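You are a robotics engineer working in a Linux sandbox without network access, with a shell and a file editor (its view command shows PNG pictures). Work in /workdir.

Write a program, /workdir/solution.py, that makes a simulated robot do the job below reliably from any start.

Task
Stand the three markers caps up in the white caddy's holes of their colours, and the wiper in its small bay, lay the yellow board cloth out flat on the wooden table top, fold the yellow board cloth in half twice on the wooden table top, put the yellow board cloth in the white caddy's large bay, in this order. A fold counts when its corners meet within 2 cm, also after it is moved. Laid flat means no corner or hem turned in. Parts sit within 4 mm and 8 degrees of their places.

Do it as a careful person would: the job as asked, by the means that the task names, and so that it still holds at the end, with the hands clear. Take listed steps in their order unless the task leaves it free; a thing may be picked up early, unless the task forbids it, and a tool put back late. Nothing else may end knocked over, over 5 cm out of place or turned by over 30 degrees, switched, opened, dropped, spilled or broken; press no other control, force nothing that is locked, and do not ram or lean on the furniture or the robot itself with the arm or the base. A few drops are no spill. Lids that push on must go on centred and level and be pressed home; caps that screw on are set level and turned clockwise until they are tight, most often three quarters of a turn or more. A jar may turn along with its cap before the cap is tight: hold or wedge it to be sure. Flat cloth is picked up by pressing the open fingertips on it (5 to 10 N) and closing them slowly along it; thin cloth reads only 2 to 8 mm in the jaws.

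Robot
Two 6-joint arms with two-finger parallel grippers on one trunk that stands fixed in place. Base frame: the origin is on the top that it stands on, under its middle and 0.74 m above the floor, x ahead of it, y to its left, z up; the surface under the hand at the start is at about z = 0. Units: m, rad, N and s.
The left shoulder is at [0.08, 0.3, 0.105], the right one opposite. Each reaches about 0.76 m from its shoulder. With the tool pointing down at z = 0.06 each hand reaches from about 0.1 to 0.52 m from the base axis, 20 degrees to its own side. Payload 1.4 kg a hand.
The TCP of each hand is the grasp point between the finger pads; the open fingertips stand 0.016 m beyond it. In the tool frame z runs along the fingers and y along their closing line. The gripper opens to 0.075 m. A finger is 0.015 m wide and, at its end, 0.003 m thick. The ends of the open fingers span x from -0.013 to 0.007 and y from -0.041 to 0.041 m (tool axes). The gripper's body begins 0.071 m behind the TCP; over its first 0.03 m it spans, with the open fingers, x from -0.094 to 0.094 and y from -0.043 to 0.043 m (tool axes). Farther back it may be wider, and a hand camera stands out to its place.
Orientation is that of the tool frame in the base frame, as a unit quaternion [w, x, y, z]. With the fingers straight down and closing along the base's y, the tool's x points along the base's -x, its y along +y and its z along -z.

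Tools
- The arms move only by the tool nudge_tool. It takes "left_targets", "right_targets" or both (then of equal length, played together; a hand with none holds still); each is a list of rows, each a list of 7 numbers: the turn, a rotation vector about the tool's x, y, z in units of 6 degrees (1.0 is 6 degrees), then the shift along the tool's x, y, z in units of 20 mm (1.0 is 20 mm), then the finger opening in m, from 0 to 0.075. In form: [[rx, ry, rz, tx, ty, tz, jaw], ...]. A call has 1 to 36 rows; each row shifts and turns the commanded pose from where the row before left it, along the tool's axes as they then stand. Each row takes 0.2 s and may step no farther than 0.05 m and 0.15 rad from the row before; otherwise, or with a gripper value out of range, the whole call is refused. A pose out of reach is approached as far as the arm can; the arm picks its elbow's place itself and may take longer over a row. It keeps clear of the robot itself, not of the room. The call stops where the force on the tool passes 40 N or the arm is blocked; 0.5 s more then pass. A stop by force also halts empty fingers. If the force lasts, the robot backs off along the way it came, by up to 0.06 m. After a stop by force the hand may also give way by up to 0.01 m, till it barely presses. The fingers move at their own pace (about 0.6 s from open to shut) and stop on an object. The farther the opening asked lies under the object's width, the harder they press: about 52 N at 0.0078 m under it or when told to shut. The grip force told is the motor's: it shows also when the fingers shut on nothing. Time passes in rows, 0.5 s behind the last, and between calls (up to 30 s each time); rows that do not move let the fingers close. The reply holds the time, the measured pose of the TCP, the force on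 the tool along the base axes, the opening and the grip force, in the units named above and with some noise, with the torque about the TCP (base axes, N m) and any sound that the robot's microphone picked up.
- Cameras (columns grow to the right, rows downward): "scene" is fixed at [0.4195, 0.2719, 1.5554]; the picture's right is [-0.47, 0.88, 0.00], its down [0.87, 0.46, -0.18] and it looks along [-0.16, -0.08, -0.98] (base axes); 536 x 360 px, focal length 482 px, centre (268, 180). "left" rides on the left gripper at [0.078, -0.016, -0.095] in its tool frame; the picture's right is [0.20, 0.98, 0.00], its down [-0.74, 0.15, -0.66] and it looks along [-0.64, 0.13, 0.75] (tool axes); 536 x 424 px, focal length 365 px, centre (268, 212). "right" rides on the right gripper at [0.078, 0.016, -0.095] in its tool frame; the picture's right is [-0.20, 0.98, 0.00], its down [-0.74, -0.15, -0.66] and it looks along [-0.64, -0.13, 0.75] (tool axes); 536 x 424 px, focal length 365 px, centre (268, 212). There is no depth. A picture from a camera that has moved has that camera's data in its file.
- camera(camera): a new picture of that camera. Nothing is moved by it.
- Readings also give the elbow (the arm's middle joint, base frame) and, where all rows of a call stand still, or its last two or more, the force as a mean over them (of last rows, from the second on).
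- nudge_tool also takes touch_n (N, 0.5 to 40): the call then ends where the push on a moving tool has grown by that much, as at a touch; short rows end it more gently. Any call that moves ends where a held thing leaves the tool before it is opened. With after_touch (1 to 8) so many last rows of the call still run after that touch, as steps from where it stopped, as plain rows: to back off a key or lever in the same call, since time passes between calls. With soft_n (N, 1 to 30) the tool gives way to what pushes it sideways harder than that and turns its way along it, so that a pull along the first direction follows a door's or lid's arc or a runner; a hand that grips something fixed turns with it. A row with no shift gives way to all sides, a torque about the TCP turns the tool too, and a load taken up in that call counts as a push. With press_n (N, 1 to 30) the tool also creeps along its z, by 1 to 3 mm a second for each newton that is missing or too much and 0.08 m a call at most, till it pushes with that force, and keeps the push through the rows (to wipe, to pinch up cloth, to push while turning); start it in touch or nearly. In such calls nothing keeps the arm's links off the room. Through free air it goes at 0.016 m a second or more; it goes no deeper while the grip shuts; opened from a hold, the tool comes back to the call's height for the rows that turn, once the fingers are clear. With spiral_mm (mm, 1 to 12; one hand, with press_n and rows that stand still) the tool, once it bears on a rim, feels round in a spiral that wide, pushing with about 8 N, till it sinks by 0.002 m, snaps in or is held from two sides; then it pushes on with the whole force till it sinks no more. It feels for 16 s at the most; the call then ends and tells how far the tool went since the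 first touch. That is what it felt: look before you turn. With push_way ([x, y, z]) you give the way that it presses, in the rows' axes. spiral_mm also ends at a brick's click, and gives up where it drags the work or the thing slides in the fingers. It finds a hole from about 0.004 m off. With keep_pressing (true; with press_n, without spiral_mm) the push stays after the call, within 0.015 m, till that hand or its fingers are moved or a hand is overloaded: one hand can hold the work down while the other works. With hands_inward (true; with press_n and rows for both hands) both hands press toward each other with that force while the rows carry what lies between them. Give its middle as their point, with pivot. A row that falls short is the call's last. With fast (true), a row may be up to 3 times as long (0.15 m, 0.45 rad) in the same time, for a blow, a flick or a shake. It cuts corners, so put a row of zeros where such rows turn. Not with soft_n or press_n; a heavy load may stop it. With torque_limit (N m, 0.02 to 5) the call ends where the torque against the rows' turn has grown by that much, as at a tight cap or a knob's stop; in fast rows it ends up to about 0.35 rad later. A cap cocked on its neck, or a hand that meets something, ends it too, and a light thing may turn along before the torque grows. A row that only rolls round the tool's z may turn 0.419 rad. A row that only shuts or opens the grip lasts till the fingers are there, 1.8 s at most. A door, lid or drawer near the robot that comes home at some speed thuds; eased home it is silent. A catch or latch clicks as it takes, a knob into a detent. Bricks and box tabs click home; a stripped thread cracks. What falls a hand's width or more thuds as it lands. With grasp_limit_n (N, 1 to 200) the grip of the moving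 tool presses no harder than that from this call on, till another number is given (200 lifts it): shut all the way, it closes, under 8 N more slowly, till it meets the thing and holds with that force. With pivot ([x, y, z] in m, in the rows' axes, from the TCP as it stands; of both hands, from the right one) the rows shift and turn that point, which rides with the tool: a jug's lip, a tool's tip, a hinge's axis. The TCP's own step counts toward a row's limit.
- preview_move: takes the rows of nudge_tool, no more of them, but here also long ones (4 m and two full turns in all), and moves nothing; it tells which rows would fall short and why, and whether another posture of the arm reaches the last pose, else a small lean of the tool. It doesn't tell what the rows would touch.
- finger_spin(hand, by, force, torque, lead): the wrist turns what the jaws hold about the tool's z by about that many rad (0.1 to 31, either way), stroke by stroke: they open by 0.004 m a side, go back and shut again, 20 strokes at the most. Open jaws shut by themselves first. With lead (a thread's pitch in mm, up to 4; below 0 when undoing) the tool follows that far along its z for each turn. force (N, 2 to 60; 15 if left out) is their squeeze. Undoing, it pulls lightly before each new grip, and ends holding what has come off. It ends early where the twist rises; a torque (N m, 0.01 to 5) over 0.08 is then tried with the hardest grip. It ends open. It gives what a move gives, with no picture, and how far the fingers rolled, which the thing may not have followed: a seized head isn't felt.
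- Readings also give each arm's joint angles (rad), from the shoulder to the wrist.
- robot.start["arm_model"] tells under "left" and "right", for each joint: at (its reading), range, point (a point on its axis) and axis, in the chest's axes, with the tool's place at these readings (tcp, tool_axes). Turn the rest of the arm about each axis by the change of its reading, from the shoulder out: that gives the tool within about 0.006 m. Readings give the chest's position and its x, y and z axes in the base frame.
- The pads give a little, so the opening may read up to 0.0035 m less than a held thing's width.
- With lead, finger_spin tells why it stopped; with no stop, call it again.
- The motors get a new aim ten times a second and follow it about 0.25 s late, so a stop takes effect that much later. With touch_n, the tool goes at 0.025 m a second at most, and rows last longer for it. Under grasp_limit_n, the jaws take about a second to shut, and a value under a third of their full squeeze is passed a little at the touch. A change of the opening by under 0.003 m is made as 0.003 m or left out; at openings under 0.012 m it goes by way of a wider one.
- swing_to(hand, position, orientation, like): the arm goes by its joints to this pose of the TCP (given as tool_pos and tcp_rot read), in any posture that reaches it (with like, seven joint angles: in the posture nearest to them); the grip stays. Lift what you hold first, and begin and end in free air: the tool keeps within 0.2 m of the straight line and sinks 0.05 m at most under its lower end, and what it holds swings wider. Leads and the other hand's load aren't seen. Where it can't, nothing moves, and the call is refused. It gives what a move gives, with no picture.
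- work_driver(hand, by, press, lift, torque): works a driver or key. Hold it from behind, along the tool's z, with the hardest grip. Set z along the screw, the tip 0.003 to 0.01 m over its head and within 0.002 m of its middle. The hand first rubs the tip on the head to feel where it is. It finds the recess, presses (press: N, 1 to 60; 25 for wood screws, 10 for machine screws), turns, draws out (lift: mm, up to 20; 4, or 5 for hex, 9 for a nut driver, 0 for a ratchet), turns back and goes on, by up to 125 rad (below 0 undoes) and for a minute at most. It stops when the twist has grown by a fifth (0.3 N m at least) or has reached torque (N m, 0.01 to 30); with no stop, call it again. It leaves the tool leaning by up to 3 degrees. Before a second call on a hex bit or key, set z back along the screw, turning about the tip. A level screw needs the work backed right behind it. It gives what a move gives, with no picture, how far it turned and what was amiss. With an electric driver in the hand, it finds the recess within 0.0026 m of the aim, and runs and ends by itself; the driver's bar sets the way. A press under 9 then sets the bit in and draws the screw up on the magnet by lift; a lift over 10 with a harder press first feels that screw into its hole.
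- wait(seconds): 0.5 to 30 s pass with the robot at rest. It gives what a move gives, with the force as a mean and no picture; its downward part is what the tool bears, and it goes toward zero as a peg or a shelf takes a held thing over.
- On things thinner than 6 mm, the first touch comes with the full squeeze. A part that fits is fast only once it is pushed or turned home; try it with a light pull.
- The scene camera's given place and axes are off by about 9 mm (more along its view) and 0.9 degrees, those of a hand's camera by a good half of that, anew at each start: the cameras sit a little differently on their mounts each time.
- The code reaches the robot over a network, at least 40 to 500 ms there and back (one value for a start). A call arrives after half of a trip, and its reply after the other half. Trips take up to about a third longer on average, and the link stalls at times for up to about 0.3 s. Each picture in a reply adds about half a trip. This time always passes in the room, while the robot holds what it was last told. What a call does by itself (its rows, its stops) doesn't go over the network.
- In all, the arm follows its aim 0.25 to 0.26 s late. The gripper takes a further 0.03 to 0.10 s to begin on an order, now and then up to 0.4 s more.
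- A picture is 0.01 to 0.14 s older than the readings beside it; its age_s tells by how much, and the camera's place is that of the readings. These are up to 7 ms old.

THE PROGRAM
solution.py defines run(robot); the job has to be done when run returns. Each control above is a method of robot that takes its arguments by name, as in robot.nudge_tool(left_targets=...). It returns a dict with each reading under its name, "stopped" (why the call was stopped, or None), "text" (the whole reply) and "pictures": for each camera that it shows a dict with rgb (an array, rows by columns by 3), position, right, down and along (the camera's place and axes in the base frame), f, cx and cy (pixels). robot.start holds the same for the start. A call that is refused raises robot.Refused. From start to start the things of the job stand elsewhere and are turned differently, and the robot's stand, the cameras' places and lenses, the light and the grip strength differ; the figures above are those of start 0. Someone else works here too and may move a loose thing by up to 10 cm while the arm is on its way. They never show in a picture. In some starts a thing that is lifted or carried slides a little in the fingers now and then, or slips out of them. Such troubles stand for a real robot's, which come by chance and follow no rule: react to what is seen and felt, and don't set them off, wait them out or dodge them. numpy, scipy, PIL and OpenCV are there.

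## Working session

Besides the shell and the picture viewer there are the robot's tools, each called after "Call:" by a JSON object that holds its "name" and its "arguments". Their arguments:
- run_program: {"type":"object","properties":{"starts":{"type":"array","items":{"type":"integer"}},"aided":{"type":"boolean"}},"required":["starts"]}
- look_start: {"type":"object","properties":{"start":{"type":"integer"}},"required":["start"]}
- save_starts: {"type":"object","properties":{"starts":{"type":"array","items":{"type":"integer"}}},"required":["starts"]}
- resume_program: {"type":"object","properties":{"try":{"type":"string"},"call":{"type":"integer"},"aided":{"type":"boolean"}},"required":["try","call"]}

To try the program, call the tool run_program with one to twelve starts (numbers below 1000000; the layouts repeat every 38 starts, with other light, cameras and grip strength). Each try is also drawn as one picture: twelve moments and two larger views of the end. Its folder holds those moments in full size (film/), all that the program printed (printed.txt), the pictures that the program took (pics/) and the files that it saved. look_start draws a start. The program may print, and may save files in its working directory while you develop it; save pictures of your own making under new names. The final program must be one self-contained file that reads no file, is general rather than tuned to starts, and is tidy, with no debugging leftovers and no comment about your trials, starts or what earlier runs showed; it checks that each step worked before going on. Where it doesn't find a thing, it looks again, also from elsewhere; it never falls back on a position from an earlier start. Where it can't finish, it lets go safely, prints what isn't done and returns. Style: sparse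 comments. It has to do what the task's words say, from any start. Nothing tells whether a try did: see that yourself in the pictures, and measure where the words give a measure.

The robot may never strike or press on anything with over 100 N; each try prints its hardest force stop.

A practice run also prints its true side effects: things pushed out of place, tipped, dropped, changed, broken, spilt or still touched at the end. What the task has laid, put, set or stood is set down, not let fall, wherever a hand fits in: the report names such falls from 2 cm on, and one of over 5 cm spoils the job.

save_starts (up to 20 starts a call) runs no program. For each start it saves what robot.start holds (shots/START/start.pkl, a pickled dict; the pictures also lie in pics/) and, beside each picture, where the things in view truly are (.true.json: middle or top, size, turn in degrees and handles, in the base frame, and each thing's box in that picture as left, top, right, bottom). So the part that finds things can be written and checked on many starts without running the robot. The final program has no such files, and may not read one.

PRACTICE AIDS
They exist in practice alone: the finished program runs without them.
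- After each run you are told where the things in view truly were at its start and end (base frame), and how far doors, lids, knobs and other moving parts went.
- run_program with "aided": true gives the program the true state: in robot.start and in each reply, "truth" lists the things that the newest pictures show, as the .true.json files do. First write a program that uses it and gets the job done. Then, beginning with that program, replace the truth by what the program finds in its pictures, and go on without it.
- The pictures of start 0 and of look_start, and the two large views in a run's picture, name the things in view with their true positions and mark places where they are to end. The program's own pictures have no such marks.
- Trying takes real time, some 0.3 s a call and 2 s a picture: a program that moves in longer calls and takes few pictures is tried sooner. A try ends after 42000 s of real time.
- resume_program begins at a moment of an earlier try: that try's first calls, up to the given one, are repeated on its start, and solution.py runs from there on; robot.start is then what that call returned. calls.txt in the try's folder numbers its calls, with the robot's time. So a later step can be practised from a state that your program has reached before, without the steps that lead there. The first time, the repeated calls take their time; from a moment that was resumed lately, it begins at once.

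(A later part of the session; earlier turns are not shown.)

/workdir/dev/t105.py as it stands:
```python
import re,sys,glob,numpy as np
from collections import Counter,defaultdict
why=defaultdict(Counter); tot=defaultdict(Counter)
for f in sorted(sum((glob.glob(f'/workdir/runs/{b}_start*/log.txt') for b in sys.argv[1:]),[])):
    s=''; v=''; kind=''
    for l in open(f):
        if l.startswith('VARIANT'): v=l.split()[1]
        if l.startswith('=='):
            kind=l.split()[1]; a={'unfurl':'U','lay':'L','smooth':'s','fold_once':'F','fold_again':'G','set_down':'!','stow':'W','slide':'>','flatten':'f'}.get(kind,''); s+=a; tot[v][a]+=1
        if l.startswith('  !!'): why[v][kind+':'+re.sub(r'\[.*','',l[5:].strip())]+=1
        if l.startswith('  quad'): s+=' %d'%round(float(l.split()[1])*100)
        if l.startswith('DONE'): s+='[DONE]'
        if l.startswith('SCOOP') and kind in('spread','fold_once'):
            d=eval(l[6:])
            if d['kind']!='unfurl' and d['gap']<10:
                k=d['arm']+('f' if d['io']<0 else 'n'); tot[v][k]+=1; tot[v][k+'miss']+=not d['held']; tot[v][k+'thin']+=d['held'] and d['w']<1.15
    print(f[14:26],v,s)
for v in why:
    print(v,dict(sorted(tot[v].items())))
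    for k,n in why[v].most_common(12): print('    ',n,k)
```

```bash
cd /workdir; cat dev/t100.py; echo ------; cat dev/t102.py; echo -----; cat dev/t94.py; echo ----; cat dev/hooks.py
```

```text
import re,sys,glob,numpy as np
R=[]
for f in sorted(sum((glob.glob(f'/workdir/runs/{b}_start*/log.txt') for b in sys.argv[1:]),[])):
    first=set()
    for l in open(f):
        if l.startswith('=='): first=set()
        if l.startswith('SCOOP'):
            s=eval(l[6:]); s['run']=f[14:26]; s['first']=s['arm'] not in first; first.add(s['arm'])
            if s['kind'] in('spread','fold_once') and 'true_gap' in s: R.append(s)
for arm in 'lr':
  for far in (1,0):
    S=[s for s in R if s['arm']==arm and (s['io']<0)==far and s['first']]
    print(arm,'far' if far else 'near',len(S))
    if not S: continue
    for s in S: s['d']=s['depth']+s['gap']-s['true_gap']
    for key,bins in (('d',[0,12,14,16,18,20,22,24,40]),('true_gap',[-9,3,5,7,9,11,13,30]),('true_tilt',[-9,0,1,2,3,4,5,6,20]),('lean',[0,15,20,25,30,35,60]),('z',[-9,-4,-2,0,2,4,20])):
        print('   ',key.ljust(9),' '.join('%d-%d: %d/%d w%.1f |'%(a,b,sum(not s['held'] for s in T),len(T),np.median([s['w'] for s in T if s['held']] or [0])) for a,b in zip(bins,bins[1:]) for T in [[s for s in S if a<=s[key]<b]] if T))
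------
import re,sys,glob,numpy as np
from collections import defaultdict
def pos(l,s):
    m=re.search(s+r'\d+ \[ *(\S+) +(\S+) +(\S+?) *\]',l); return m and np.array(list(map(float,m.groups())))
for f in sorted(sum((glob.glob(f'/workdir/runs/{b}_start*/log.txt') for b in sys.argv[1:]),[])):
    L=open(f).read().splitlines(); first=set(); C=None; out=defaultdict(list); P={}
    for i,l in enumerate(L):
        if l.startswith('=='): first=set()
        if re.match(r'\d+ t',l):
            for s in 'lr':
                p=pos(l,' '+s)
                if p is not None: P[s]=p
        m=re.search(r'TRUTH hover (\[\[.*)',l)
        if m: C=np.array(eval(m[1])[0],float)
        if l.startswith('SCOOP'):
            s=eval(l[6:]); fst=s['arm'] not in first; first.add(s['arm'])
            if not(fst and s['kind'] in('spread','fold_once') and C is not None): continue
            key=s['arm']+('f' if s['io']<0 else 'n'); k=int(np.argmin(np.linalg.norm(C[:,:2]-P[s['arm']][:2],axis=1)))
            if s['held']: out[key].append('+'); continue
            nxt=next((m for x in L[i:i+40] for m in [re.search(r'TRUTH (?:hover|measured) (\[\[.*)',x)] if m),None)
            if nxt is None: out[key].append('?'); continue
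            D=np.array(eval(nxt[1])[0],float)[k]-C[k]; out[key].append('(%d%s%d)'%(D[0]*(1 if key[1]=='f' else -1),'ws'[1-k%2],C[k,2]))
    print(f[14:26],' | '.join(k+' '+''.join(out[k]) for k in('rf','lf','ln','rn')))
-----
import re,sys,glob,numpy as np
from itertools import combinations
def mx(C): return max(np.linalg.norm(a-b) for a,b in combinations(C,2))
for f in sorted(sum((glob.glob(f'/workdir/runs/{b}_start*/log.txt') for b in sys.argv[1:]),[])):
    order=None; L=open(f).read().splitlines()
    for i,l in enumerate(L):
        m=re.search(r'TRUTH (FLAT|RESULT \w+) (\[.*)',l)
        if not m: continue
        try: C=np.array(eval(m[2])[0],float)
        except Exception: continue
        nxt=next((x.split()[1] for x in L[i:] if x.startswith('==')),'end')
        est=[re.search(r'est (\S+)',x)[1] for x in L[i:i+next((k for k,x in enumerate(L[i:]) if x.startswith('==')),60)] if 'SPREAD' in x]
        if m[1]=='FLAT':
            c=C-C.mean(0); order=[int(np.argmax(c[:,0]*x+c[:,1]*y)) for x,y in ((-1,1),(-1,-1),(1,-1),(1,1))]; continue
        if order is None: continue
        NL,NR,FR,FL=C[order]; d=lambda a,b:str((a-b).astype(int).tolist()).ljust(15)
        if 'once' in m[1]: print(f[14:26],'F1  own',order[0],'NL-FL',d(NL,FL),'NR-FR',d(NR,FR),'zs',int(FL[2]),int(FR[2]),est,'->',nxt)
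        else: print(f[14:26],'   ',m[1][7:].ljust(10),'NR',d(NR,FR),'NL',d(NL,FR),'FL',d(FL,FR),'max %.0f'%mx(C),est,'->',nxt)
----
from itertools import combinations
PRESSED = {}; KIND = ['job']; LAST = [None]; OUT = []
def say(*a): log(*a); OUT.append(' '.join(map(str, a)))
_grip = Body.grip
def grip(self, jaws, rows=1, **o):
    r = _grip(self, jaws, rows, **o)
    if 'press_n' in o and min(jaws.values()) > 0: PRESSED.update({a: (a.pose, a.width) for a in jaws})
    return r
Body.grip = grip
_pinch = Hands.pinch
def pinch(self, grasps, poses):
    edges = {a: g.point for a, g in grasps.items()}
    _pinch(self, grasps, poses)
    for a, g in grasps.items():
        P, w = PRESSED[a]; y = P[:3, 1] * np.sign(P[:3, 1] @ g.inward); tips = apply(P, FINGER_END)
        log('SCOOP', dict(kind=KIND[0], arm=a.side[0], n=COUNT['call'], depth=mm(g.jaw - g.gap), gap=mm(g.gap), tilt=round(float(np.degrees(g.tilt)), 1),
            io=round(float(g.inward @ unit(g.point - a.base)), 2), lean=int(np.degrees(np.arcsin(abs(P[2, 0])))), true_tilt=round(float(np.degrees(np.arcsin(y[2]))), 1),
            true_gap=round(float((edges[a] - tips) @ g.inward + w / 2) * 1000, 1), z=round(float(tips[2]) * 1000, 1), w=round(a.width * 1000, 1), held=bool(holds_cloth(a))))
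Hands.pinch = pinch
for _n in ('unfurl', 'spread', 'smooth', 'fold_once', 'fold_again', 'flatten', 'stow', 'slide', 'set_down'):
    spy(Cloth, _n, lambda s, *a, _n=_n: (KIND.__setitem__(0, _n), LAST.__setitem__(0, None)), lambda s, r, *a, _n=_n: LAST.__setitem__(0, _n))
def corners(bench):
    t = [t for t in bench.body.truth or [] if 'cloth' in t['name']]
    return np.array(t[0]['own_corners']) if t else None
def peek(hands, arms, tag):
    log('  PEEK', KIND[0], tag, [(a.side[0], hands.bench.look(a).n, mm(tips_of(a))) for a in arms]); T(hands.bench, tag)
spy(Hands, 'shovel', None, lambda s, r, arm, *a: (log('  SHOVEL w%.1f' % (arm.width * 1000)), peek(s, [arm], 'shovelled')))
spy(Hands, 'pluck', lambda s, arm, p: log('  PLUCK', mm(p)), lambda s, r, arm, p: log('  PLUCKED w%.1f' % (arm.width * 1000)))
_corner_spread = corner_spread
def corner_spread(view, point, inward, thickness):
    KEEP.add(view.n); d = _corner_spread(view, point, inward, thickness); C = corners(BENCH[0]); ray = unit(view.camera.position - point); true = -1
    tag = 'fold_once' if thickness < .005 else 'stow' if point[1] > .5 else 'fold_again'
    log('  CLOSEUP', tag, view.arm.side[0], view.n, int(np.degrees(bearing(ray))), int(np.degrees(np.arcsin(ray[2]))), mm(point)); T(BENCH[0], 'closeup')
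    if C is not None:
        C = C[np.argsort(np.linalg.norm(C - point, axis=1))[:2 if tag == 'fold_once' else 4]]; true = max(distance(a, b) for a, b in combinations(C, 2))
    say('  SPREAD', tag, view.arm.side[0], view.n, 'est %.1f true %.1f' % (min(d, .999) * 1000, true * 1000), 'in', int(np.degrees(bearing(inward)))); return d
spy(Cloth, 'room_in_bay', None, lambda s, r, p: r > -.05 and log('  room %.1f' % (r * 1000), np.ndim(p)))
spy(Hands, 'measure', None, lambda s, o, *a: (LAST[0] in ('fold_once', 'fold_again', 'flatten', 'stow', 'slide') and T(s.bench, 'RESULT ' + LAST[0]), KIND.__setitem__(0, 'job')))
spy(Cloth, 'fold_once', lambda s, *a: S(s.bench, 'FLAT'))
```

```bash
cd /workdir; python3 dev/t105.py 093; python3 dev/t100.py 093; python3 dev/t102.py 093; echo; python3 dev/t100.py 092;  echo; python3 dev/t100.py 087 084
```

```text
093_start166 inset=12  29UL 61UL! 42UL 89L 97s 97L 98F 49G 25f 25UL 55L 54UL 61UL 78L 98F 50UL 47UL!
093_start167 inset=12  30UL 72L! 38UL 85! 86! 87L 98! 97s 98L 97s 99L 99s 98L 98s 99L! 62UL 95s 97L 96s 97F 48UL 88L 97s 98! 97s 97! 96s 98! 96s 99! 98s 98L! 29UL 83L 95! 93UL!
093_start168 inset=12  31UL 67! 67L 79L 98F 50G 26f 26UL 68UL 84L 98F 50UL 86! 87L 93s 97F 49UL 88! 90L 98s 99! 97s 100L 98s 99L 97s 98L 98F 50G 26W 27> 26> 26> 26UL 92s 99L 99s!
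093_start169 inset=24  30UL 81L! 26UL 80! 79! 80! 81UL 97L 98F 49G 25W 27UL 71L 86L 98F 48G 25W 28[DONE] 28U! 31UL 86L 99F 49G 25W 27[DONE]
093_start170 inset=24  30UL 72L 78L 85L 97s 99F 49UL 83L 99s 99L! 29U! 37UL 81L 99s 98L 99s 99L 97s 98! 97s 97L 98s 98F! 98L 99s 99L 98F! 100s 99F 49UL 79L! 21UL 45U! 19U!!
093_start171 inset=12  30UL 66! 67L 96! 95UL 71L 85! 89L 90L 100s 99L 98F! 98s 100F! 99L 101F 45UL 97L 98s 100! 100s 100! 99s 100L 99F 50UL 90L 98F 49G 25f 25U! 44UL 96s 99! 98s 100F! 99! 99s 100F! 98L!
093_start172 inset=12  31UL 68UL 76! 78L 99s 100! 98s 100L 99s 99L! 50U! 17UL 84L 97s 98UL 44UL 82L 97L 98F! 99s 99L 99L 100s 100F! 99L 100UL 60UL 47UL 90L 98s 99L 98F 50UL 85L 98s 99!!
093_start173 inset=24  30UL 79L 98F 48G 25f 24W 27UL! 66UL 80L 90! 89L 98s 97! 95! 98s 98! 94! 98s 98! 81UL 85L 97F 49G 26W 28> 27[DONE] 28UL 95L 97F 48G 25f 25UL!
093_start174 inset=24  31UL 84L 97s 99F! 98s 99L 98F 48G 24UL 71UL 77L 98F 44UL! 28UL 88! 89! 88! 89UL 89! 88L 92! 92L 96s 97F 48G 24W 29> 26> 26> 25UL!
093_start175 inset=12  29UL 50UL 84! 87L 96s 98L 98s 97F 48UL 55UL 57UL 89L 95s 96L 97F 49G 25f 25W 28> 27> 27[DONE] 26UL 86L 98s 98! 98s 99! 98s 98L 99s 99L 96s 97L!
093_start176 inset=24  30UL 81L! 38UL 83L 98F 48UL 84! 88! 91! 93UL 74! 81! 81! 82UL 78L 98F 49G 24f 24W 26U! 30UL 59UL 78! 77L 97F 49G 24f 25UL!
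093_start177 inset=24  29UL! 47U! 16UL! 26U! 42UL 37UL 76L 98s 97L 98s 98L 97s 97! 98s 98L 99s 99! 97s 99F! 98s 98F! 98s 99F! 98L 96s 98F 50UL 83L 95s 97! 96s 98! 97s 98! 98s 97! 98s 98! 98s 99L 98s 97L 97s 99L!
inset=12 {'': 186, '!': 44, '>': 5, 'F': 19, 'G': 5, 'L': 93, 'U': 42, 'W': 2, 'f': 4, 'lf': 90, 'lfmiss': 25, 'lfthin': 17, 'ln': 24, 'lnmiss': 3, 'lnthin': 3, 'rf': 104, 'rfmiss': 51, 'rfthin': 11, 'rn': 25, 'rnmiss': 4, 'rnthin': 1, 's': 43}
     25 spread:spread the fingers closed on nothing
     5 fold_once:fold_once the fingers closed on nothing
     4 lay:put_away time
     3 lay:carry the cloth slipped out
     2 lay:lay the cloth is held too weakly to hang beyond the table
     1 smooth:put_away time
     1 fold_once:hover the cloth has moved
     1 unfurl:hover an arm was stopped on its way: the arm fell short
     1 unfurl:catch the right hand cannot reach 
     1 set_down:put_away time
     1 pick_marker:pick_marker a thing has moved
inset=24 {'': 172, '!': 55, '>': 4, 'F': 21, 'G': 10, 'L': 76, 'U': 43, 'W': 7, 'f': 4, 'lf': 71, 'lfmiss': 16, 'lfthin': 7, 'ln': 27, 'lnmiss': 3, 'lnthin': 1, 'rf': 91, 'rfmiss': 55, 'rfthin': 6, 'rn': 27, 'rnmiss': 3, 'rnthin': 2, 's': 32}
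     25 spread:spread the fingers closed on nothing
     8 lay:carry the cloth slipped out
     6 fold_once:fold_once the fingers closed on nothing
     4 spread:hover the cloth has moved
     4 lay:put_away time
     3 unfurl:catch the hanging corner was not caught
     2 unfurl:hover an arm was stopped on its way: the arm fell short
     1 unfurl:carry the cloth slipped out
     1 set_down:put_away time
     1 unfurl:unfurl the fingers closed on nothing
l far 131
    d         12-14: 0/2 w1.8 | 14-16: 16/69 w1.6 | 16-18: 14/59 w1.6 | 18-20: 0/1 w2.1 |
    true_gap  3-5: 0/1 w2.1 | 5-7: 12/53 w1.6 | 7-9: 18/75 w1.6 | 9-11: 0/2 w1.8 |
    true_tilt 3-4: 30/131 w1.6 |
    lean      15-20: 30/131 w1.6 |
    z         -2-0: 10/43 w1.7 | 0-2: 19/87 w1.6 | 2-4: 1/1 w0.0 |
l near 51
    d         12-14: 1/3 w1.9 | 14-16: 3/39 w1.6 | 16-18: 2/8 w1.9 | 18-20: 0/1 w2.3 |
    true_gap  3-5: 0/1 w2.3 | 5-7: 2/7 w1.9 | 7-9: 3/36 w1.7 | 9-11: 1/7 w1.7 |
    true_tilt 2-3: 0/2 w1.9 | 3-4: 6/49 w1.7 |
    lean      15-20: 6/51 w1.7 |
    z         0-2: 1/8 w1.9 | 2-4: 3/25 w1.7 | 4-20: 2/18 w1.7 |
r far 131
    d         0-12: 3/3 w0.0 | 12-14: 12/17 w1.5 | 14-16: 38/70 w1.6 | 16-18: 7/34 w1.7 | 18-20: 3/5 w1.9 | 20-22: 1/2 w1.8 |
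    true_gap  -9-3: 1/2 w1.8 | 3-5: 3/5 w1.9 | 5-7: 6/30 w1.7 | 7-9: 37/72 w1.6 | 9-11: 13/18 w1.5 | 11-13: 4/4 w0.0 |
    true_tilt 2-3: 11/14 w1.8 | 3-4: 52/114 w1.6 | 4-5: 1/3 w1.9 |
    lean      15-20: 43/93 w1.6 | 20-25: 13/25 w1.5 | 25-30: 6/10 w1.8 | 30-35: 2/3 w1.3 |
    z         -4--2: 2/2 w0.0 | -2-0: 27/57 w1.6 | 0-2: 26/58 w1.6 | 2-4: 9/14 w1.3 |
r near 51
    d         12-14: 0/1 w1.6 | 14-16: 4/33 w1.6 | 16-18: 2/16 w1.8 | 18-20: 0/1 w2.9 |
    true_gap  3-5: 0/1 w2.9 | 5-7: 2/15 w1.8 | 7-9: 4/34 w1.6 | 9-11: 0/1 w1.6 |
    true_tilt 3-4: 6/51 w1.6 |
    lean      15-20: 6/51 w1.6 |
    z         0-2: 1/14 w1.7 | 2-4: 4/33 w1.6 | 4-20: 1/4 w2.3 |
093_start166 rf (2s2)+(3w5) | lf (13w1)++ | ln +++ | rn +++
093_start167 rf ++++(5w1)+(-18s1)++(0s8)+(14s1)(3s1)(7s1)(6s1)(7s1)+(27w7) | lf +(7w1)(3w1)(4w1)+++++++(7w3)++++++ | ln + | rn +
093_start168 rf ++(5w1)(5w3)(6w2)(3s1)++(4s2)+ | lf (7w5)+++++++++ | ln +++++++ | rn (-10w4)++++++
093_start169 rf +(4w1)(2w3)(-5w3)(10w1)+(4s1) | lf (4w1)++++++ | ln ++++ | rn ++++
093_start170 rf ++++(4s1)++++++ | lf ++++++(5w1)(2w2)(6s1)++ | ln ++++++ | rn +++(23s3)(10s4)+
093_start171 rf (2s1)+(1w1)(4s1)(7s1)+++(5s4)(4s1)(7s1)(6w6)+++ | lf (1w2)+(5s1)(5w1)(7w1)+++++++(5w1)(9w1)(7w1) | ln ++(14s1)+++++ | rn ++++++(0w1)(7w1)
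093_start172 rf (26w3)+(-2s1)+++++++++++(2s1) | lf ++(2w1)+++(17w8)++(5s1)+++++ | ln (5s4)(7s2)+ | rn +++
093_start173 rf +(8w1)(6w1)(-1s1)(2s1)++(9w1) | lf (6w1)(2s7)+(1w10)(5w12)(6w6)++ | ln ++++ | rn ++++
093_start174 rf +++(4w13)(4w12)(6w12) | lf (6w1)+(2s1)+++ | ln ++++++ | rn (13s1)+++++
093_start175 rf (3w1)++(13w2)(5s1)+(2s1)(12s1)+++ | lf ++(2w1)+++(0w1)++++ | ln ++ | rn ++
093_start176 rf +(7s1)(6w3)(4w2)(6w2)(7w1)(4w1)(2w1)(7w1)(4w1)+ | lf (6w1)++++++++++ | ln +++ | rn +++
093_start177 rf +++(3w1)+(6s9)(6s7)+(4s1)(3s1)(6s6)(3s3)(6s1)++(5s1) | lf ++++++++++++++++ | ln (12s1)(8s1)(8s1)+ | rn ++++

l far 96
    d         12-14: 1/3 w1.6 | 14-16: 5/24 w1.6 | 16-18: 10/43 w1.6 | 18-20: 5/22 w1.7 | 20-22: 2/4 w2.8 |
    true_gap  3-5: 2/4 w2.5 | 5-7: 5/24 w1.6 | 7-9: 7/34 w1.7 | 9-11: 8/29 w1.7 | 11-13: 1/5 w1.6 |
    true_tilt 1-2: 10/30 w1.8 | 2-3: 7/25 w1.5 | 3-4: 4/28 w1.6 | 4-5: 2/13 w1.7 |
    lean      15-20: 17/72 w1.7 | 20-25: 6/24 w1.6 |
    z         -2-0: 6/19 w1.7 | 0-2: 16/75 w1.6 | 2-4: 1/2 w2.0 |
l near 166
    d         0-12: 2/4 w1.3 | 12-14: 2/11 w1.8 | 14-16: 6/117 w1.7 | 16-18: 3/30 w1.7 | 18-20: 2/3 w3.1 | 20-22: 1/1 w0.0 |
    true_gap  3-5: 1/1 w0.0 | 5-7: 1/1 w0.0 | 7-9: 4/30 w1.7 | 9-11: 5/115 w1.7 | 11-13: 3/15 w1.7 | 13-30: 2/4 w1.3 |
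    true_tilt 1-2: 2/3 w0.6 | 2-3: 12/149 w1.7 | 3-4: 2/14 w1.9 |
    lean      0-15: 3/3 w0.0 | 15-20: 13/163 w1.7 |
    z         0-2: 0/16 w1.8 | 2-4: 4/109 w1.7 | 4-20: 7/36 w1.7 |
r far 95
    d         0-12: 1/2 w0.5 | 12-14: 8/10 w1.2 | 14-16: 11/33 w1.6 | 16-18: 10/31 w1.6 | 18-20: 2/17 w1.7 | 20-22: 1/2 w1.4 |
    true_gap  -9-3: 0/1 w1.9 | 3-5: 1/5 w1.6 | 5-7: 2/15 w1.6 | 7-9: 9/22 w1.4 | 9-11: 13/36 w1.7 | 11-13: 6/13 w1.6 | 13-30: 2/3 w0.5 |
    true_tilt 0-1: 1/3 w1.1 | 1-2: 15/32 w1.4 | 2-3: 8/21 w1.5 | 3-4: 8/33 w1.7 | 4-5: 1/6 w1.6 |
    lean      15-20: 15/40 w1.5 | 20-25: 11/30 w1.6 | 25-30: 4/17 w1.7 | 30-35: 1/6 w1.7 | 35-60: 2/2 w0.0 |
    z         -4--2: 2/4 w0.8 | -2-0: 17/53 w1.6 | 0-2: 13/37 w1.6 | 2-4: 1/1 w0.0 |
r near 167
    d         0-12: 3/3 w0.0 | 12-14: 2/16 w1.8 | 14-16: 4/96 w1.7 | 16-18: 3/49 w1.7 | 18-20: 1/1 w0.0 | 24-40: 2/2 w0.0 |
    true_gap  -9-3: 2/2 w0.0 | 7-9: 4/48 w1.7 | 9-11: 4/97 w1.7 | 11-13: 2/17 w1.8 | 13-30: 3/3 w0.0 |
    true_tilt 2-3: 11/148 w1.7 | 3-4: 4/19 w1.7 |
    lean      15-20: 15/167 w1.7 |
    z         0-2: 5/99 w1.7 | 2-4: 0/55 w1.8 | 4-20: 4/7 w1.7 |

l far 219
    d         12-14: 4/14 w1.3 | 14-16: 14/109 w1.6 | 16-18: 15/88 w1.6 | 18-20: 1/8 w1.7 |
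    true_gap  5-7: 1/6 w1.8 | 7-9: 14/82 w1.6 | 9-11: 15/114 w1.6 | 11-13: 4/17 w1.5 |
    true_tilt 1-2: 2/2 w0.0 | 2-3: 31/202 w1.6 | 3-4: 1/15 w1.6 |
    lean      15-20: 34/219 w1.6 |
    z         -4--2: 0/1 w1.7 | -2-0: 9/65 w1.6 | 0-2: 24/146 w1.6 | 2-4: 1/7 w1.5 |
l near 155
    d         12-14: 5/13 w1.6 | 14-16: 11/99 w1.6 | 16-18: 4/41 w1.7 | 18-20: 0/1 w1.5 | 20-22: 0/1 w1.9 |
    true_gap  3-5: 0/1 w1.9 | 5-7: 0/1 w1.5 | 7-9: 3/36 w1.8 | 9-11: 11/99 w1.6 | 11-13: 5/17 w1.6 | 13-30: 1/1 w0.0 |
    true_tilt 2-3: 20/146 w1.6 | 3-4: 0/9 w1.7 |
    lean      15-20: 20/155 w1.6 |
    z         0-2: 3/10 w1.6 | 2-4: 14/106 w1.6 | 4-20: 2/38 w1.6 |
r far 219
    d         0-12: 9/12 w2.0 | 12-14: 14/33 w1.5 | 14-16: 39/98 w1.5 | 16-18: 15/59 w1.6 | 18-20: 2/12 w1.7 | 20-22: 2/3 w1.9 | 24-40: 0/2 w1.5 |
    true_gap  -9-3: 0/2 w1.5 | 3-5: 2/3 w1.9 | 5-7: 2/11 w1.7 | 7-9: 13/50 w1.6 | 9-11: 40/105 w1.5 | 11-13: 15/36 w1.5 | 13-30: 9/12 w2.0 |
    true_tilt -9-0: 1/2 w2.0 | 0-1: 1/1 w0.0 | 1-2: 5/11 w1.6 | 2-3: 66/176 w1.5 | 3-4: 7/25 w1.7 | 4-5: 1/4 w1.5 |
    lean      15-20: 56/143 w1.5 | 20-25: 14/32 w1.6 | 25-30: 8/34 w1.7 | 30-35: 2/6 w1.9 | 35-60: 1/4 w1.8 |
    z         -4--2: 1/6 w1.7 | -2-0: 38/99 w1.6 | 0-2: 25/81 w1.6 | 2-4: 10/24 w1.7 | 4-20: 6/7 w1.9 |
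r near 155
    d         12-14: 1/7 w1.5 | 14-16: 4/103 w1.6 | 16-18: 4/41 w1.7 | 18-20: 1/3 w1.6 | 22-24: 1/1 w0.0 |
    true_gap  3-5: 1/1 w0.0 | 5-7: 1/2 w1.7 | 7-9: 3/36 w1.8 | 9-11: 5/107 w1.6 | 11-13: 1/9 w1.5 |
    true_tilt 2-3: 6/129 w1.6 | 3-4: 5/26 w1.8 |
    lean      15-20: 11/155 w1.6 |
    z         0-2: 4/71 w1.6 | 2-4: 4/70 w1.7 | 4-20: 1/12 w1.7 |
```

```bash
cd /workdir; python3 dev/t94.py 093; python3 dev/t105.py 087
```

```text
093_start166 F1  own 2 NL-FL [-2, 1, 8]      NR-FR [3, 2, 1]       zs 1 5 ['7.2', '7.1'] -> fold_again
093_start166     fold_again NR [3, 2, 0]       NL [-4, -8, 4]     FL [-4, -1, 16]    max 18 ['33.7'] -> flatten
093_start166     flatten    NR [3, 2, 1]       NL [-4, -8, 3]     FL [-2, -3, 12]    max 13 ['16.8'] -> spread
093_start166 F1  own 0 NL-FL [5, -5, 6]      NR-FR [-13, -2, 0]    zs 3 2 ['11.8', '15.4'] -> spread
093_start167 F1  own 1 NL-FL [-1, -3, 3]     NR-FR [11, -12, 5]    zs 1 4 ['6.6', '24.1'] -> spread
093_start168 F1  own 3 NL-FL [-1, -4, 9]     NR-FR [-1, 1, 2]      zs 1 1 ['7.8', '4.5'] -> fold_again
093_start168     fold_again NR [-2, 1, 2]      NL [1, -4, 2]      FL [6, 6, 8]       max 13 ['16.6'] -> flatten
093_start168     flatten    NR [-1, 1, 2]      NL [1, -5, 2]      FL [8, 5, 6]       max 13 ['17.2'] -> spread
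093_start168 F1  own 3 NL-FL [-19, -6, 10]   NR-FR [1, 10, 3]      zs 1 1 ['23.4'] -> spread
093_start168 F1  own 3 NL-FL [8, -4, 0]      NR-FR [17, 2, 2]      zs 1 1 [] -> spread
093_start168 F1  own 3 NL-FL [-7, -4, 7]     NR-FR [-1, -4, 6]     zs 1 1 ['14.5', '5.7'] -> fold_again
093_start168     fold_again NR [-1, -3, 5]     NL [-3, 1, 11]     FL [4, 1, 12]      max 13 ['12.2'] -> stow
093_start168     stow       NR [-6, 0, 5]      NL [-4, 1, 10]     FL [4, 0, 13]      max 14 [] -> slide
093_start168     slide      NR [-4, 0, 5]      NL [-3, 0, 9]      FL [4, -1, 12]     max 13 [] -> slide
093_start168     slide      NR [-4, 0, 5]      NL [-3, 0, 9]      FL [4, 0, 12]      max 13 [] -> slide
093_start168     slide      NR [-4, 0, 5]      NL [-3, 0, 9]      FL [4, 0, 12]      max 13 ['37.5'] -> spread
093_start169 F1  own 2 NL-FL [0, 0, 2]       NR-FR [-2, 1, 5]      zs 6 1 ['8.0', '4.5'] -> fold_again
093_start169     fold_again NR [-2, 1, 5]      NL [-5, -5, 7]     FL [-4, 0, 11]     max 12 ['12.8'] -> stow
093_start169     stow       NR [-2, 0, 5]      NL [-7, -8, 8]     FL [-8, -3, 11]    max 14 ['16.5'] -> spread
093_start169 F1  own 1 NL-FL [4, -3, 0]      NR-FR [4, 1, 5]       zs 1 1 ['8.5', '5.8'] -> fold_again
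093_start169     fold_again NR [3, 1, 3]       NL [9, -7, 10]     FL [7, -4, 10]     max 15 ['12.2'] -> stow
093_start169     stow       NR [3, -1, 4]      NL [8, -9, 10]     FL [7, -10, 11]    max 16 ['10.7', '8.3'] -> spread
093_start169     stow       NR [3, -1, 4]      NL [8, -9, 10]     FL [7, -10, 11]    max 16 [] -> spread
093_start169 F1  own 3 NL-FL [7, -6, 1]      NR-FR [-3, -3, 1]     zs 3 1 ['11.5', '8.2'] -> fold_again
093_start169     fold_again NR [-2, -4, 1]     NL [3, -2, 6]      FL [-3, -7, 8]     max 11 ['9.7'] -> stow
093_start169     stow       NR [-3, -4, 1]     NL [4, -5, 4]      FL [1, -6, 8]      max 10 ['8.0', '7.9'] -> end
093_start170 F1  own 3 NL-FL [-14, -2, 18]   NR-FR [-3, 4, 0]      zs 1 8 ['25.7'] -> spread
093_start170 F1  own 1 NL-FL [-13, -4, 18]   NR-FR [2, 4, 4]       zs 1 1 ['26.2'] -> spread
093_start171 F1  own 1 NL-FL [-56, -10, 19]  NR-FR [-35, 0, 1]     zs 4 10 ['24.8'] -> spread
093_start171 F1  own 1 NL-FL [-5, -3, 12]    NR-FR [1, -1, 7]      zs 1 1 ['15.7'] -> spread
093_start171 F1  own 0 NL-FL [-1, -1, 6]     NR-FR [-3, 3, 5]      zs 1 1 ['4.7', '8.1'] -> fold_again
093_start171     fold_again NR [-3, 2, 4]      NL [-9, -6, 4]     FL [-8, -1, 16]    max 18 ['18.9'] -> flatten
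093_start171     flatten    NR [-2, 3, 4]      NL [-8, -5, 4]     FL [-7, -2, 15]    max 17 ['18.6'] -> spread
093_start172 F1  own 3 NL-FL [-16, -8, 9]    NR-FR [7, 4, 10]      zs 1 1 ['19.4'] -> spread
093_start173 F1  own 3 NL-FL [-1, -6, 3]     NR-FR [-5, -2, 5]     zs 1 1 ['8.6', '9.4'] -> fold_again
093_start173     fold_again NR [-4, -2, 2]     NL [-7, -8, 10]    FL [-2, -5, 12]    max 15 ['15.0'] -> flatten
093_start173     flatten    NR [-4, -2, 2]     NL [-7, -9, 9]     FL [-1, -6, 10]    max 15 ['11.7'] -> stow
093_start173     stow       NR [-3, -1, 2]     NL [-6, -4, 10]    FL [0, -1, 10]     max 12 ['19.9'] -> spread
093_start173 F1  own 3 NL-FL [-3, 2, 1]      NR-FR [5, 2, 5]       zs 2 7 ['8.3', '13.2'] -> fold_again
093_start173     fold_again NR [5, 1, 1]       NL [8, -5, 7]      FL [14, 3, 5]      max 15 ['14.2'] -> stow
093_start173     stow       NR [3, 0, 2]       NL [8, -7, 8]      FL [15, -4, 7]     max 17 [] -> slide
093_start173     slide      NR [3, 0, 2]       NL [8, -7, 8]      FL [14, -4, 7]     max 16 ['12.2', '14.4'] -> spread
093_start173     slide      NR [3, 0, 2]       NL [8, -7, 8]      FL [14, -4, 7]     max 16 [] -> spread
093_start173 F1  own 2 NL-FL [0, 4, 2]       NR-FR [2, 6, 1]       zs 4 1 ['5.7', '10.4'] -> fold_again
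093_start173     fold_again NR [2, 6, 1]       NL [-13, -11, 11]  FL [-11, 3, 9]     max 25 ['35.3'] -> flatten
093_start173     flatten    NR [3, 5, 1]       NL [-12, -11, 9]   FL [-17, 3, 8]     max 23 ['31.2'] -> spread
093_start174 F1  own 2 NL-FL [9, 1, 5]       NR-FR [6, 5, 2]       zs 2 1 ['5.4', '8.5'] -> fold_again
093_start174     fold_again NR [5, 5, 1]       NL [6, -4, 0]      FL [-3, 0, 5]      max 11 [] -> spread
093_start174 F1  own 2 NL-FL [-26, -22, 28]  NR-FR [-28, 2, 3]     zs 8 1 ['20.4'] -> spread
093_start174 F1  own 3 NL-FL [-3, -3, 3]     NR-FR [-4, -5, 0]     zs 1 10 ['6.1', '13.3'] -> fold_again
093_start174     fold_again NR [-5, -5, 0]     NL [0, -11, 2]     FL [3, -13, 4]     max 14 ['7.7'] -> stow
093_start174     stow       NR [-7, 0, -1]     NL [-8, -3, 16]    FL [-1, -5, 19]    max 21 [] -> slide
093_start174     slide      NR [-7, 0, 2]      NL [-8, -4, 16]    FL [-1, -6, 19]    max 20 [] -> slide
093_start174     slide      NR [-7, 0, 0]      NL [-8, -4, 15]    FL [0, -6, 18]     max 20 [] -> slide
093_start174     slide      NR [-7, 0, 0]      NL [-8, -4, 15]    FL [0, -6, 18]     max 20 ['53.5'] -> spread
093_start175 F1  own 3 NL-FL [-4, -6, 1]     NR-FR [-8, -6, 7]     zs 2 1 ['8.4', '16.3'] -> spread
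093_start175 F1  own 3 NL-FL [-5, -1, 7]     NR-FR [2, 3, 7]       zs 4 1 ['6.2', '7.6'] -> fold_again
093_start175     fold_again NR [3, 2, 1]       NL [2, -3, 1]      FL [9, 6, 9]       max 14 ['15.4'] -> flatten
093_start175     flatten    NR [2, 2, 2]       NL [3, -3, 3]      FL [9, 7, 8]       max 14 ['14.4'] -> stow
093_start175     stow       NR [0, 0, 3]       NL [1, -4, 4]      FL [9, 0, 8]       max 12 [] -> slide
093_start175     slide      NR [0, 0, 3]       NL [1, -4, 4]      FL [8, 1, 8]       max 11 [] -> slide
093_start175     slide      NR [0, 0, 3]       NL [1, -4, 4]      FL [8, 1, 8]       max 11 ['12.9', '11.5'] -> spread
093_start175     slide      NR [0, 0, 3]       NL [1, -4, 4]      FL [8, 1, 8]       max 11 [] -> spread
093_start176 F1  own 3 NL-FL [11, -12, 0]    NR-FR [-10, -8, 1]    zs 1 1 ['19.3'] -> spread
093_start176 F1  own 0 NL-FL [3, 4, 3]       NR-FR [-3, 4, 1]      zs 6 4 ['6.3', '6.1'] -> fold_again
093_start176     fold_again NR [-3, 4, 1]      NL [-6, -4, 0]     FL [-10, 2, 8]     max 13 ['15.3'] -> flatten
093_start176     flatten    NR [-3, 4, 1]      NL [-6, -4, 0]     FL [-10, 2, 8]     max 13 ['14.0'] -> stow
093_start176     stow       NR [-3, 3, 1]      NL [-7, -6, 0]     FL [-11, -1, 7]    max 13 ['15.7'] -> spread
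093_start176 F1  own 0 NL-FL [11, -1, 3]     NR-FR [2, 0, 2]       zs 5 2 ['4.6', '4.5'] -> fold_again
093_start176     fold_again NR [2, 0, 3]       NL [1, -7, 7]      FL [-13, 1, 20]    max 24 ['40.4'] -> flatten
093_start176     flatten    NR [2, 0, 3]       NL [1, -7, 7]      FL [-14, 1, 22]    max 26 ['41.3'] -> spread
093_start177 F1  own 3 NL-FL [-17, -8, 10]   NR-FR [0, 3, 10]      zs 1 1 ['19.1'] -> spread
087_start130 stow='corner',depth=24  30UL 58UL 46UL 86L 95s 97L 97s 98L 97s 98F 50UL 86L 95s 98F 50UL 62UL 91L 97s 98L 98s 96L 97s 98L 95s 97L 93s 96L 95s! 96UL! 24U! 28U! 20UL 82L 96s 98F! 97s 98F 51G 26W 26[DONE]
087_start131 stow='corner',depth=24  31UL 28UL 82L 97s 98F 49UL 89L 97s 98F! 99s 99F 48G 23UL 39U! 29UL 82L 97s 98F 48G 25W 27[DONE] 27UL 60UL 82L 97s 98L 95s 98L 99s 99L 99s 98L 98s 99L 98s 98F 49G 26W 27[DONE] 27U! 17U! 13UL 59UL!
087_start132 stow='corner',depth=24  29UL 77L! 98s 99F 49G 26f 26UL 89L 96L! 33UL 80L 97s 98L 94s 96L! 19UL 46UL 61U! 31UL 40UL 82L 97s 97L 94s 96L 96s 96L 97L 95s 97L 96s 98UL 82L 91L! 72U! 27U!!
087_start133 stow='corner',depth=21  29UL 75L! 98s 98L 99s 100F! 99! 57UL! 24UL 60UL! 28UL 90L! 20UL 90L 98s 96L 98s 99L! 24UL 71L 92U! 31U! 29U! 20U! 23U! 39UL 73UL 87! 85L 79UL 96s 96L! 21U! 25UL 86L 96L 78UL 83L!!
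087_start134 stow='corner',depth=24  30UL 67L 71L!!
087_start135 stow='corner',depth=21  30UL 53U! 33UL 85L 92s 94! 82U! 93! 87UL 44U! 30UL 80L 96s 96F 49G 25f 25U! 25UL 74L 90L 97s 98F 46G 24W! 24W 26> 25> 25UL 84L 98s 98F 49G 26f 26UL 79L 98s 98F 49UL 67L! 68L! 67UL!
087_start136 stow='corner',depth=24  30UL 68L 76L 87L 96s 98F 49G 28UL 60UL 86L 98s 98F 48UL 82L 96s 98F 48G 25f 25W 27[DONE] 27UL 57UL 76L 95s 96! 96s 97L 96s 97L 93s 97L 97s 97L 93s 96L! 100s 96L 96s 97F 48UL 84L 95s 95L 94s 97F! 96L 95L 95s 96L 96s 96F! 96s 97L!
087_start137 stow='corner',depth=21  30UL 83L 94s 94! 94s 95L 99s 99F 50G 25f 25W 26[DONE] 26U! 30UL 78L 97s 98L 98s 99L 97s 97L 97L 97s 97L 90UL 76! 76L 95s 98F 48G 27U! 26UL 26U! 17UL 88L 95s 96L 95s 97L 95s 95L 96s 97L!
087_start138 stow='corner',depth=21  30UL 72L 96s! 97L 97s 98L 98s 98L 97s 98L 98s 98F 48G 25W 27[DONE] 27UL 58UL 65UL 83L 97s 98F 49G 24W 26> 26[DONE] 26UL! 48UL 77L 96s 98F 49G 24W 26[DONE] 26UL 51UL 73L 98s 98! 98s 98F 48G 26W 27> 27[DONE]
087_start139 stow='corner',depth=21  30UL 25UL! 25UL 76L! 24UL 47UL 87L 97s 98F 49UL 74L 91L 91L! 26UL 89L 96s 96L 98s 97L 96s 98F 49UL 93L 95s 96L 97L 97L 98L 99s 99F 50G 26f 26W 27[DONE] 27UL 40UL 83L 97s 98L 98s 99F 50G 26f 26U!!
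087_start140 stow='corner',depth=21  30UL 67L 82L 98s 99F 49G 25f 26W 28> 28[DONE] 28UL 91L! 99s 98F 49G 25f 25UL 84L 97s 99F 49G 25W 27[DONE] 27U! 26UL 42UL 61L 95s 96F 49G 24W 28[DONE] 27UL 49UL 69UL 84L 97s 97F 48G 25W 28[DONE]
087_start141 stow='corner',depth=24  30UL 70L! 31UL 86L 98s 99F 47UL 92L 97s 98L 96s 99L 99s 100F 48G 25f 25UL 84L 96s 98F 48G 25f 26W 27> 27[DONE] 27UL 59UL 63UL 63U! 31UL 92s 95! 94s 94L 95s 96L 97s 98L 97s 97! 95s 99F 49G 25f 25UL!
stow='corner',depth=24 {'': 189, '!': 30, '>': 1, 'F': 20, 'G': 10, 'L': 105, 'U': 51, 'W': 5, 'f': 5, 'lf': 62, 'lfmiss': 9, 'lfthin': 12, 'ln': 37, 'lnmiss': 8, 'lnthin': 5, 'rf': 85, 'rfmiss': 35, 'rfthin': 10, 'rn': 34, 'rnmiss': 1, 'rnthin': 2, 's': 57}
     8 lay:carry the cloth slipped out
     5 unfurl:hover an arm was stopped on its way: the arm fell short
     4 unfurl:catch the hanging corner was not caught
     4 fold_once:fold_once the fingers closed on nothing
     4 seat_wiper:seat_wiper the wiper did not go in
     3 lay:put_away time
     2 spread:spread the fingers closed on nothing
     1 smooth:carry stopped in row 2 (left hand): the arm was blocked (arm near the other arm); the commanded pose is now the measured one
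     1 set_down:put_away time
     1 set_down:search the cloth was not found
     1 spread:hover an arm was stopped on its way: the arm fell short
stow='corner',depth=21 {'': 211, '!': 43, '>': 5, 'F': 20, 'G': 16, 'L': 115, 'U': 67, 'W': 12, 'f': 7, 'lf': 72, 'lfmiss': 20, 'lfthin': 10, 'ln': 35, 'lnmiss': 3, 'lnthin': 2, 'rf': 83, 'rfmiss': 32, 'rfthin': 9, 'rn': 34, 'rnmiss': 1, 'rnthin': 7, 's': 44}
     11 lay:carry the cloth slipped out
     11 unfurl:hover an arm was stopped on its way: the arm fell short
     5 spread:hover the cloth has moved
     4 seat_wiper:seat_wiper the wiper did not go in
     2 spread:spread the fingers closed on nothing
     2 unfurl:carry the cloth slipped out
     2 set_down:put_away time
     2 lay:carry the left hand cannot reach 
     2 lay:put_away time
     1 fold_once:fold_once the fingers closed on nothing
     1 unfurl:hover the cloth has moved
     1 stow:shovel the cloth has moved
```

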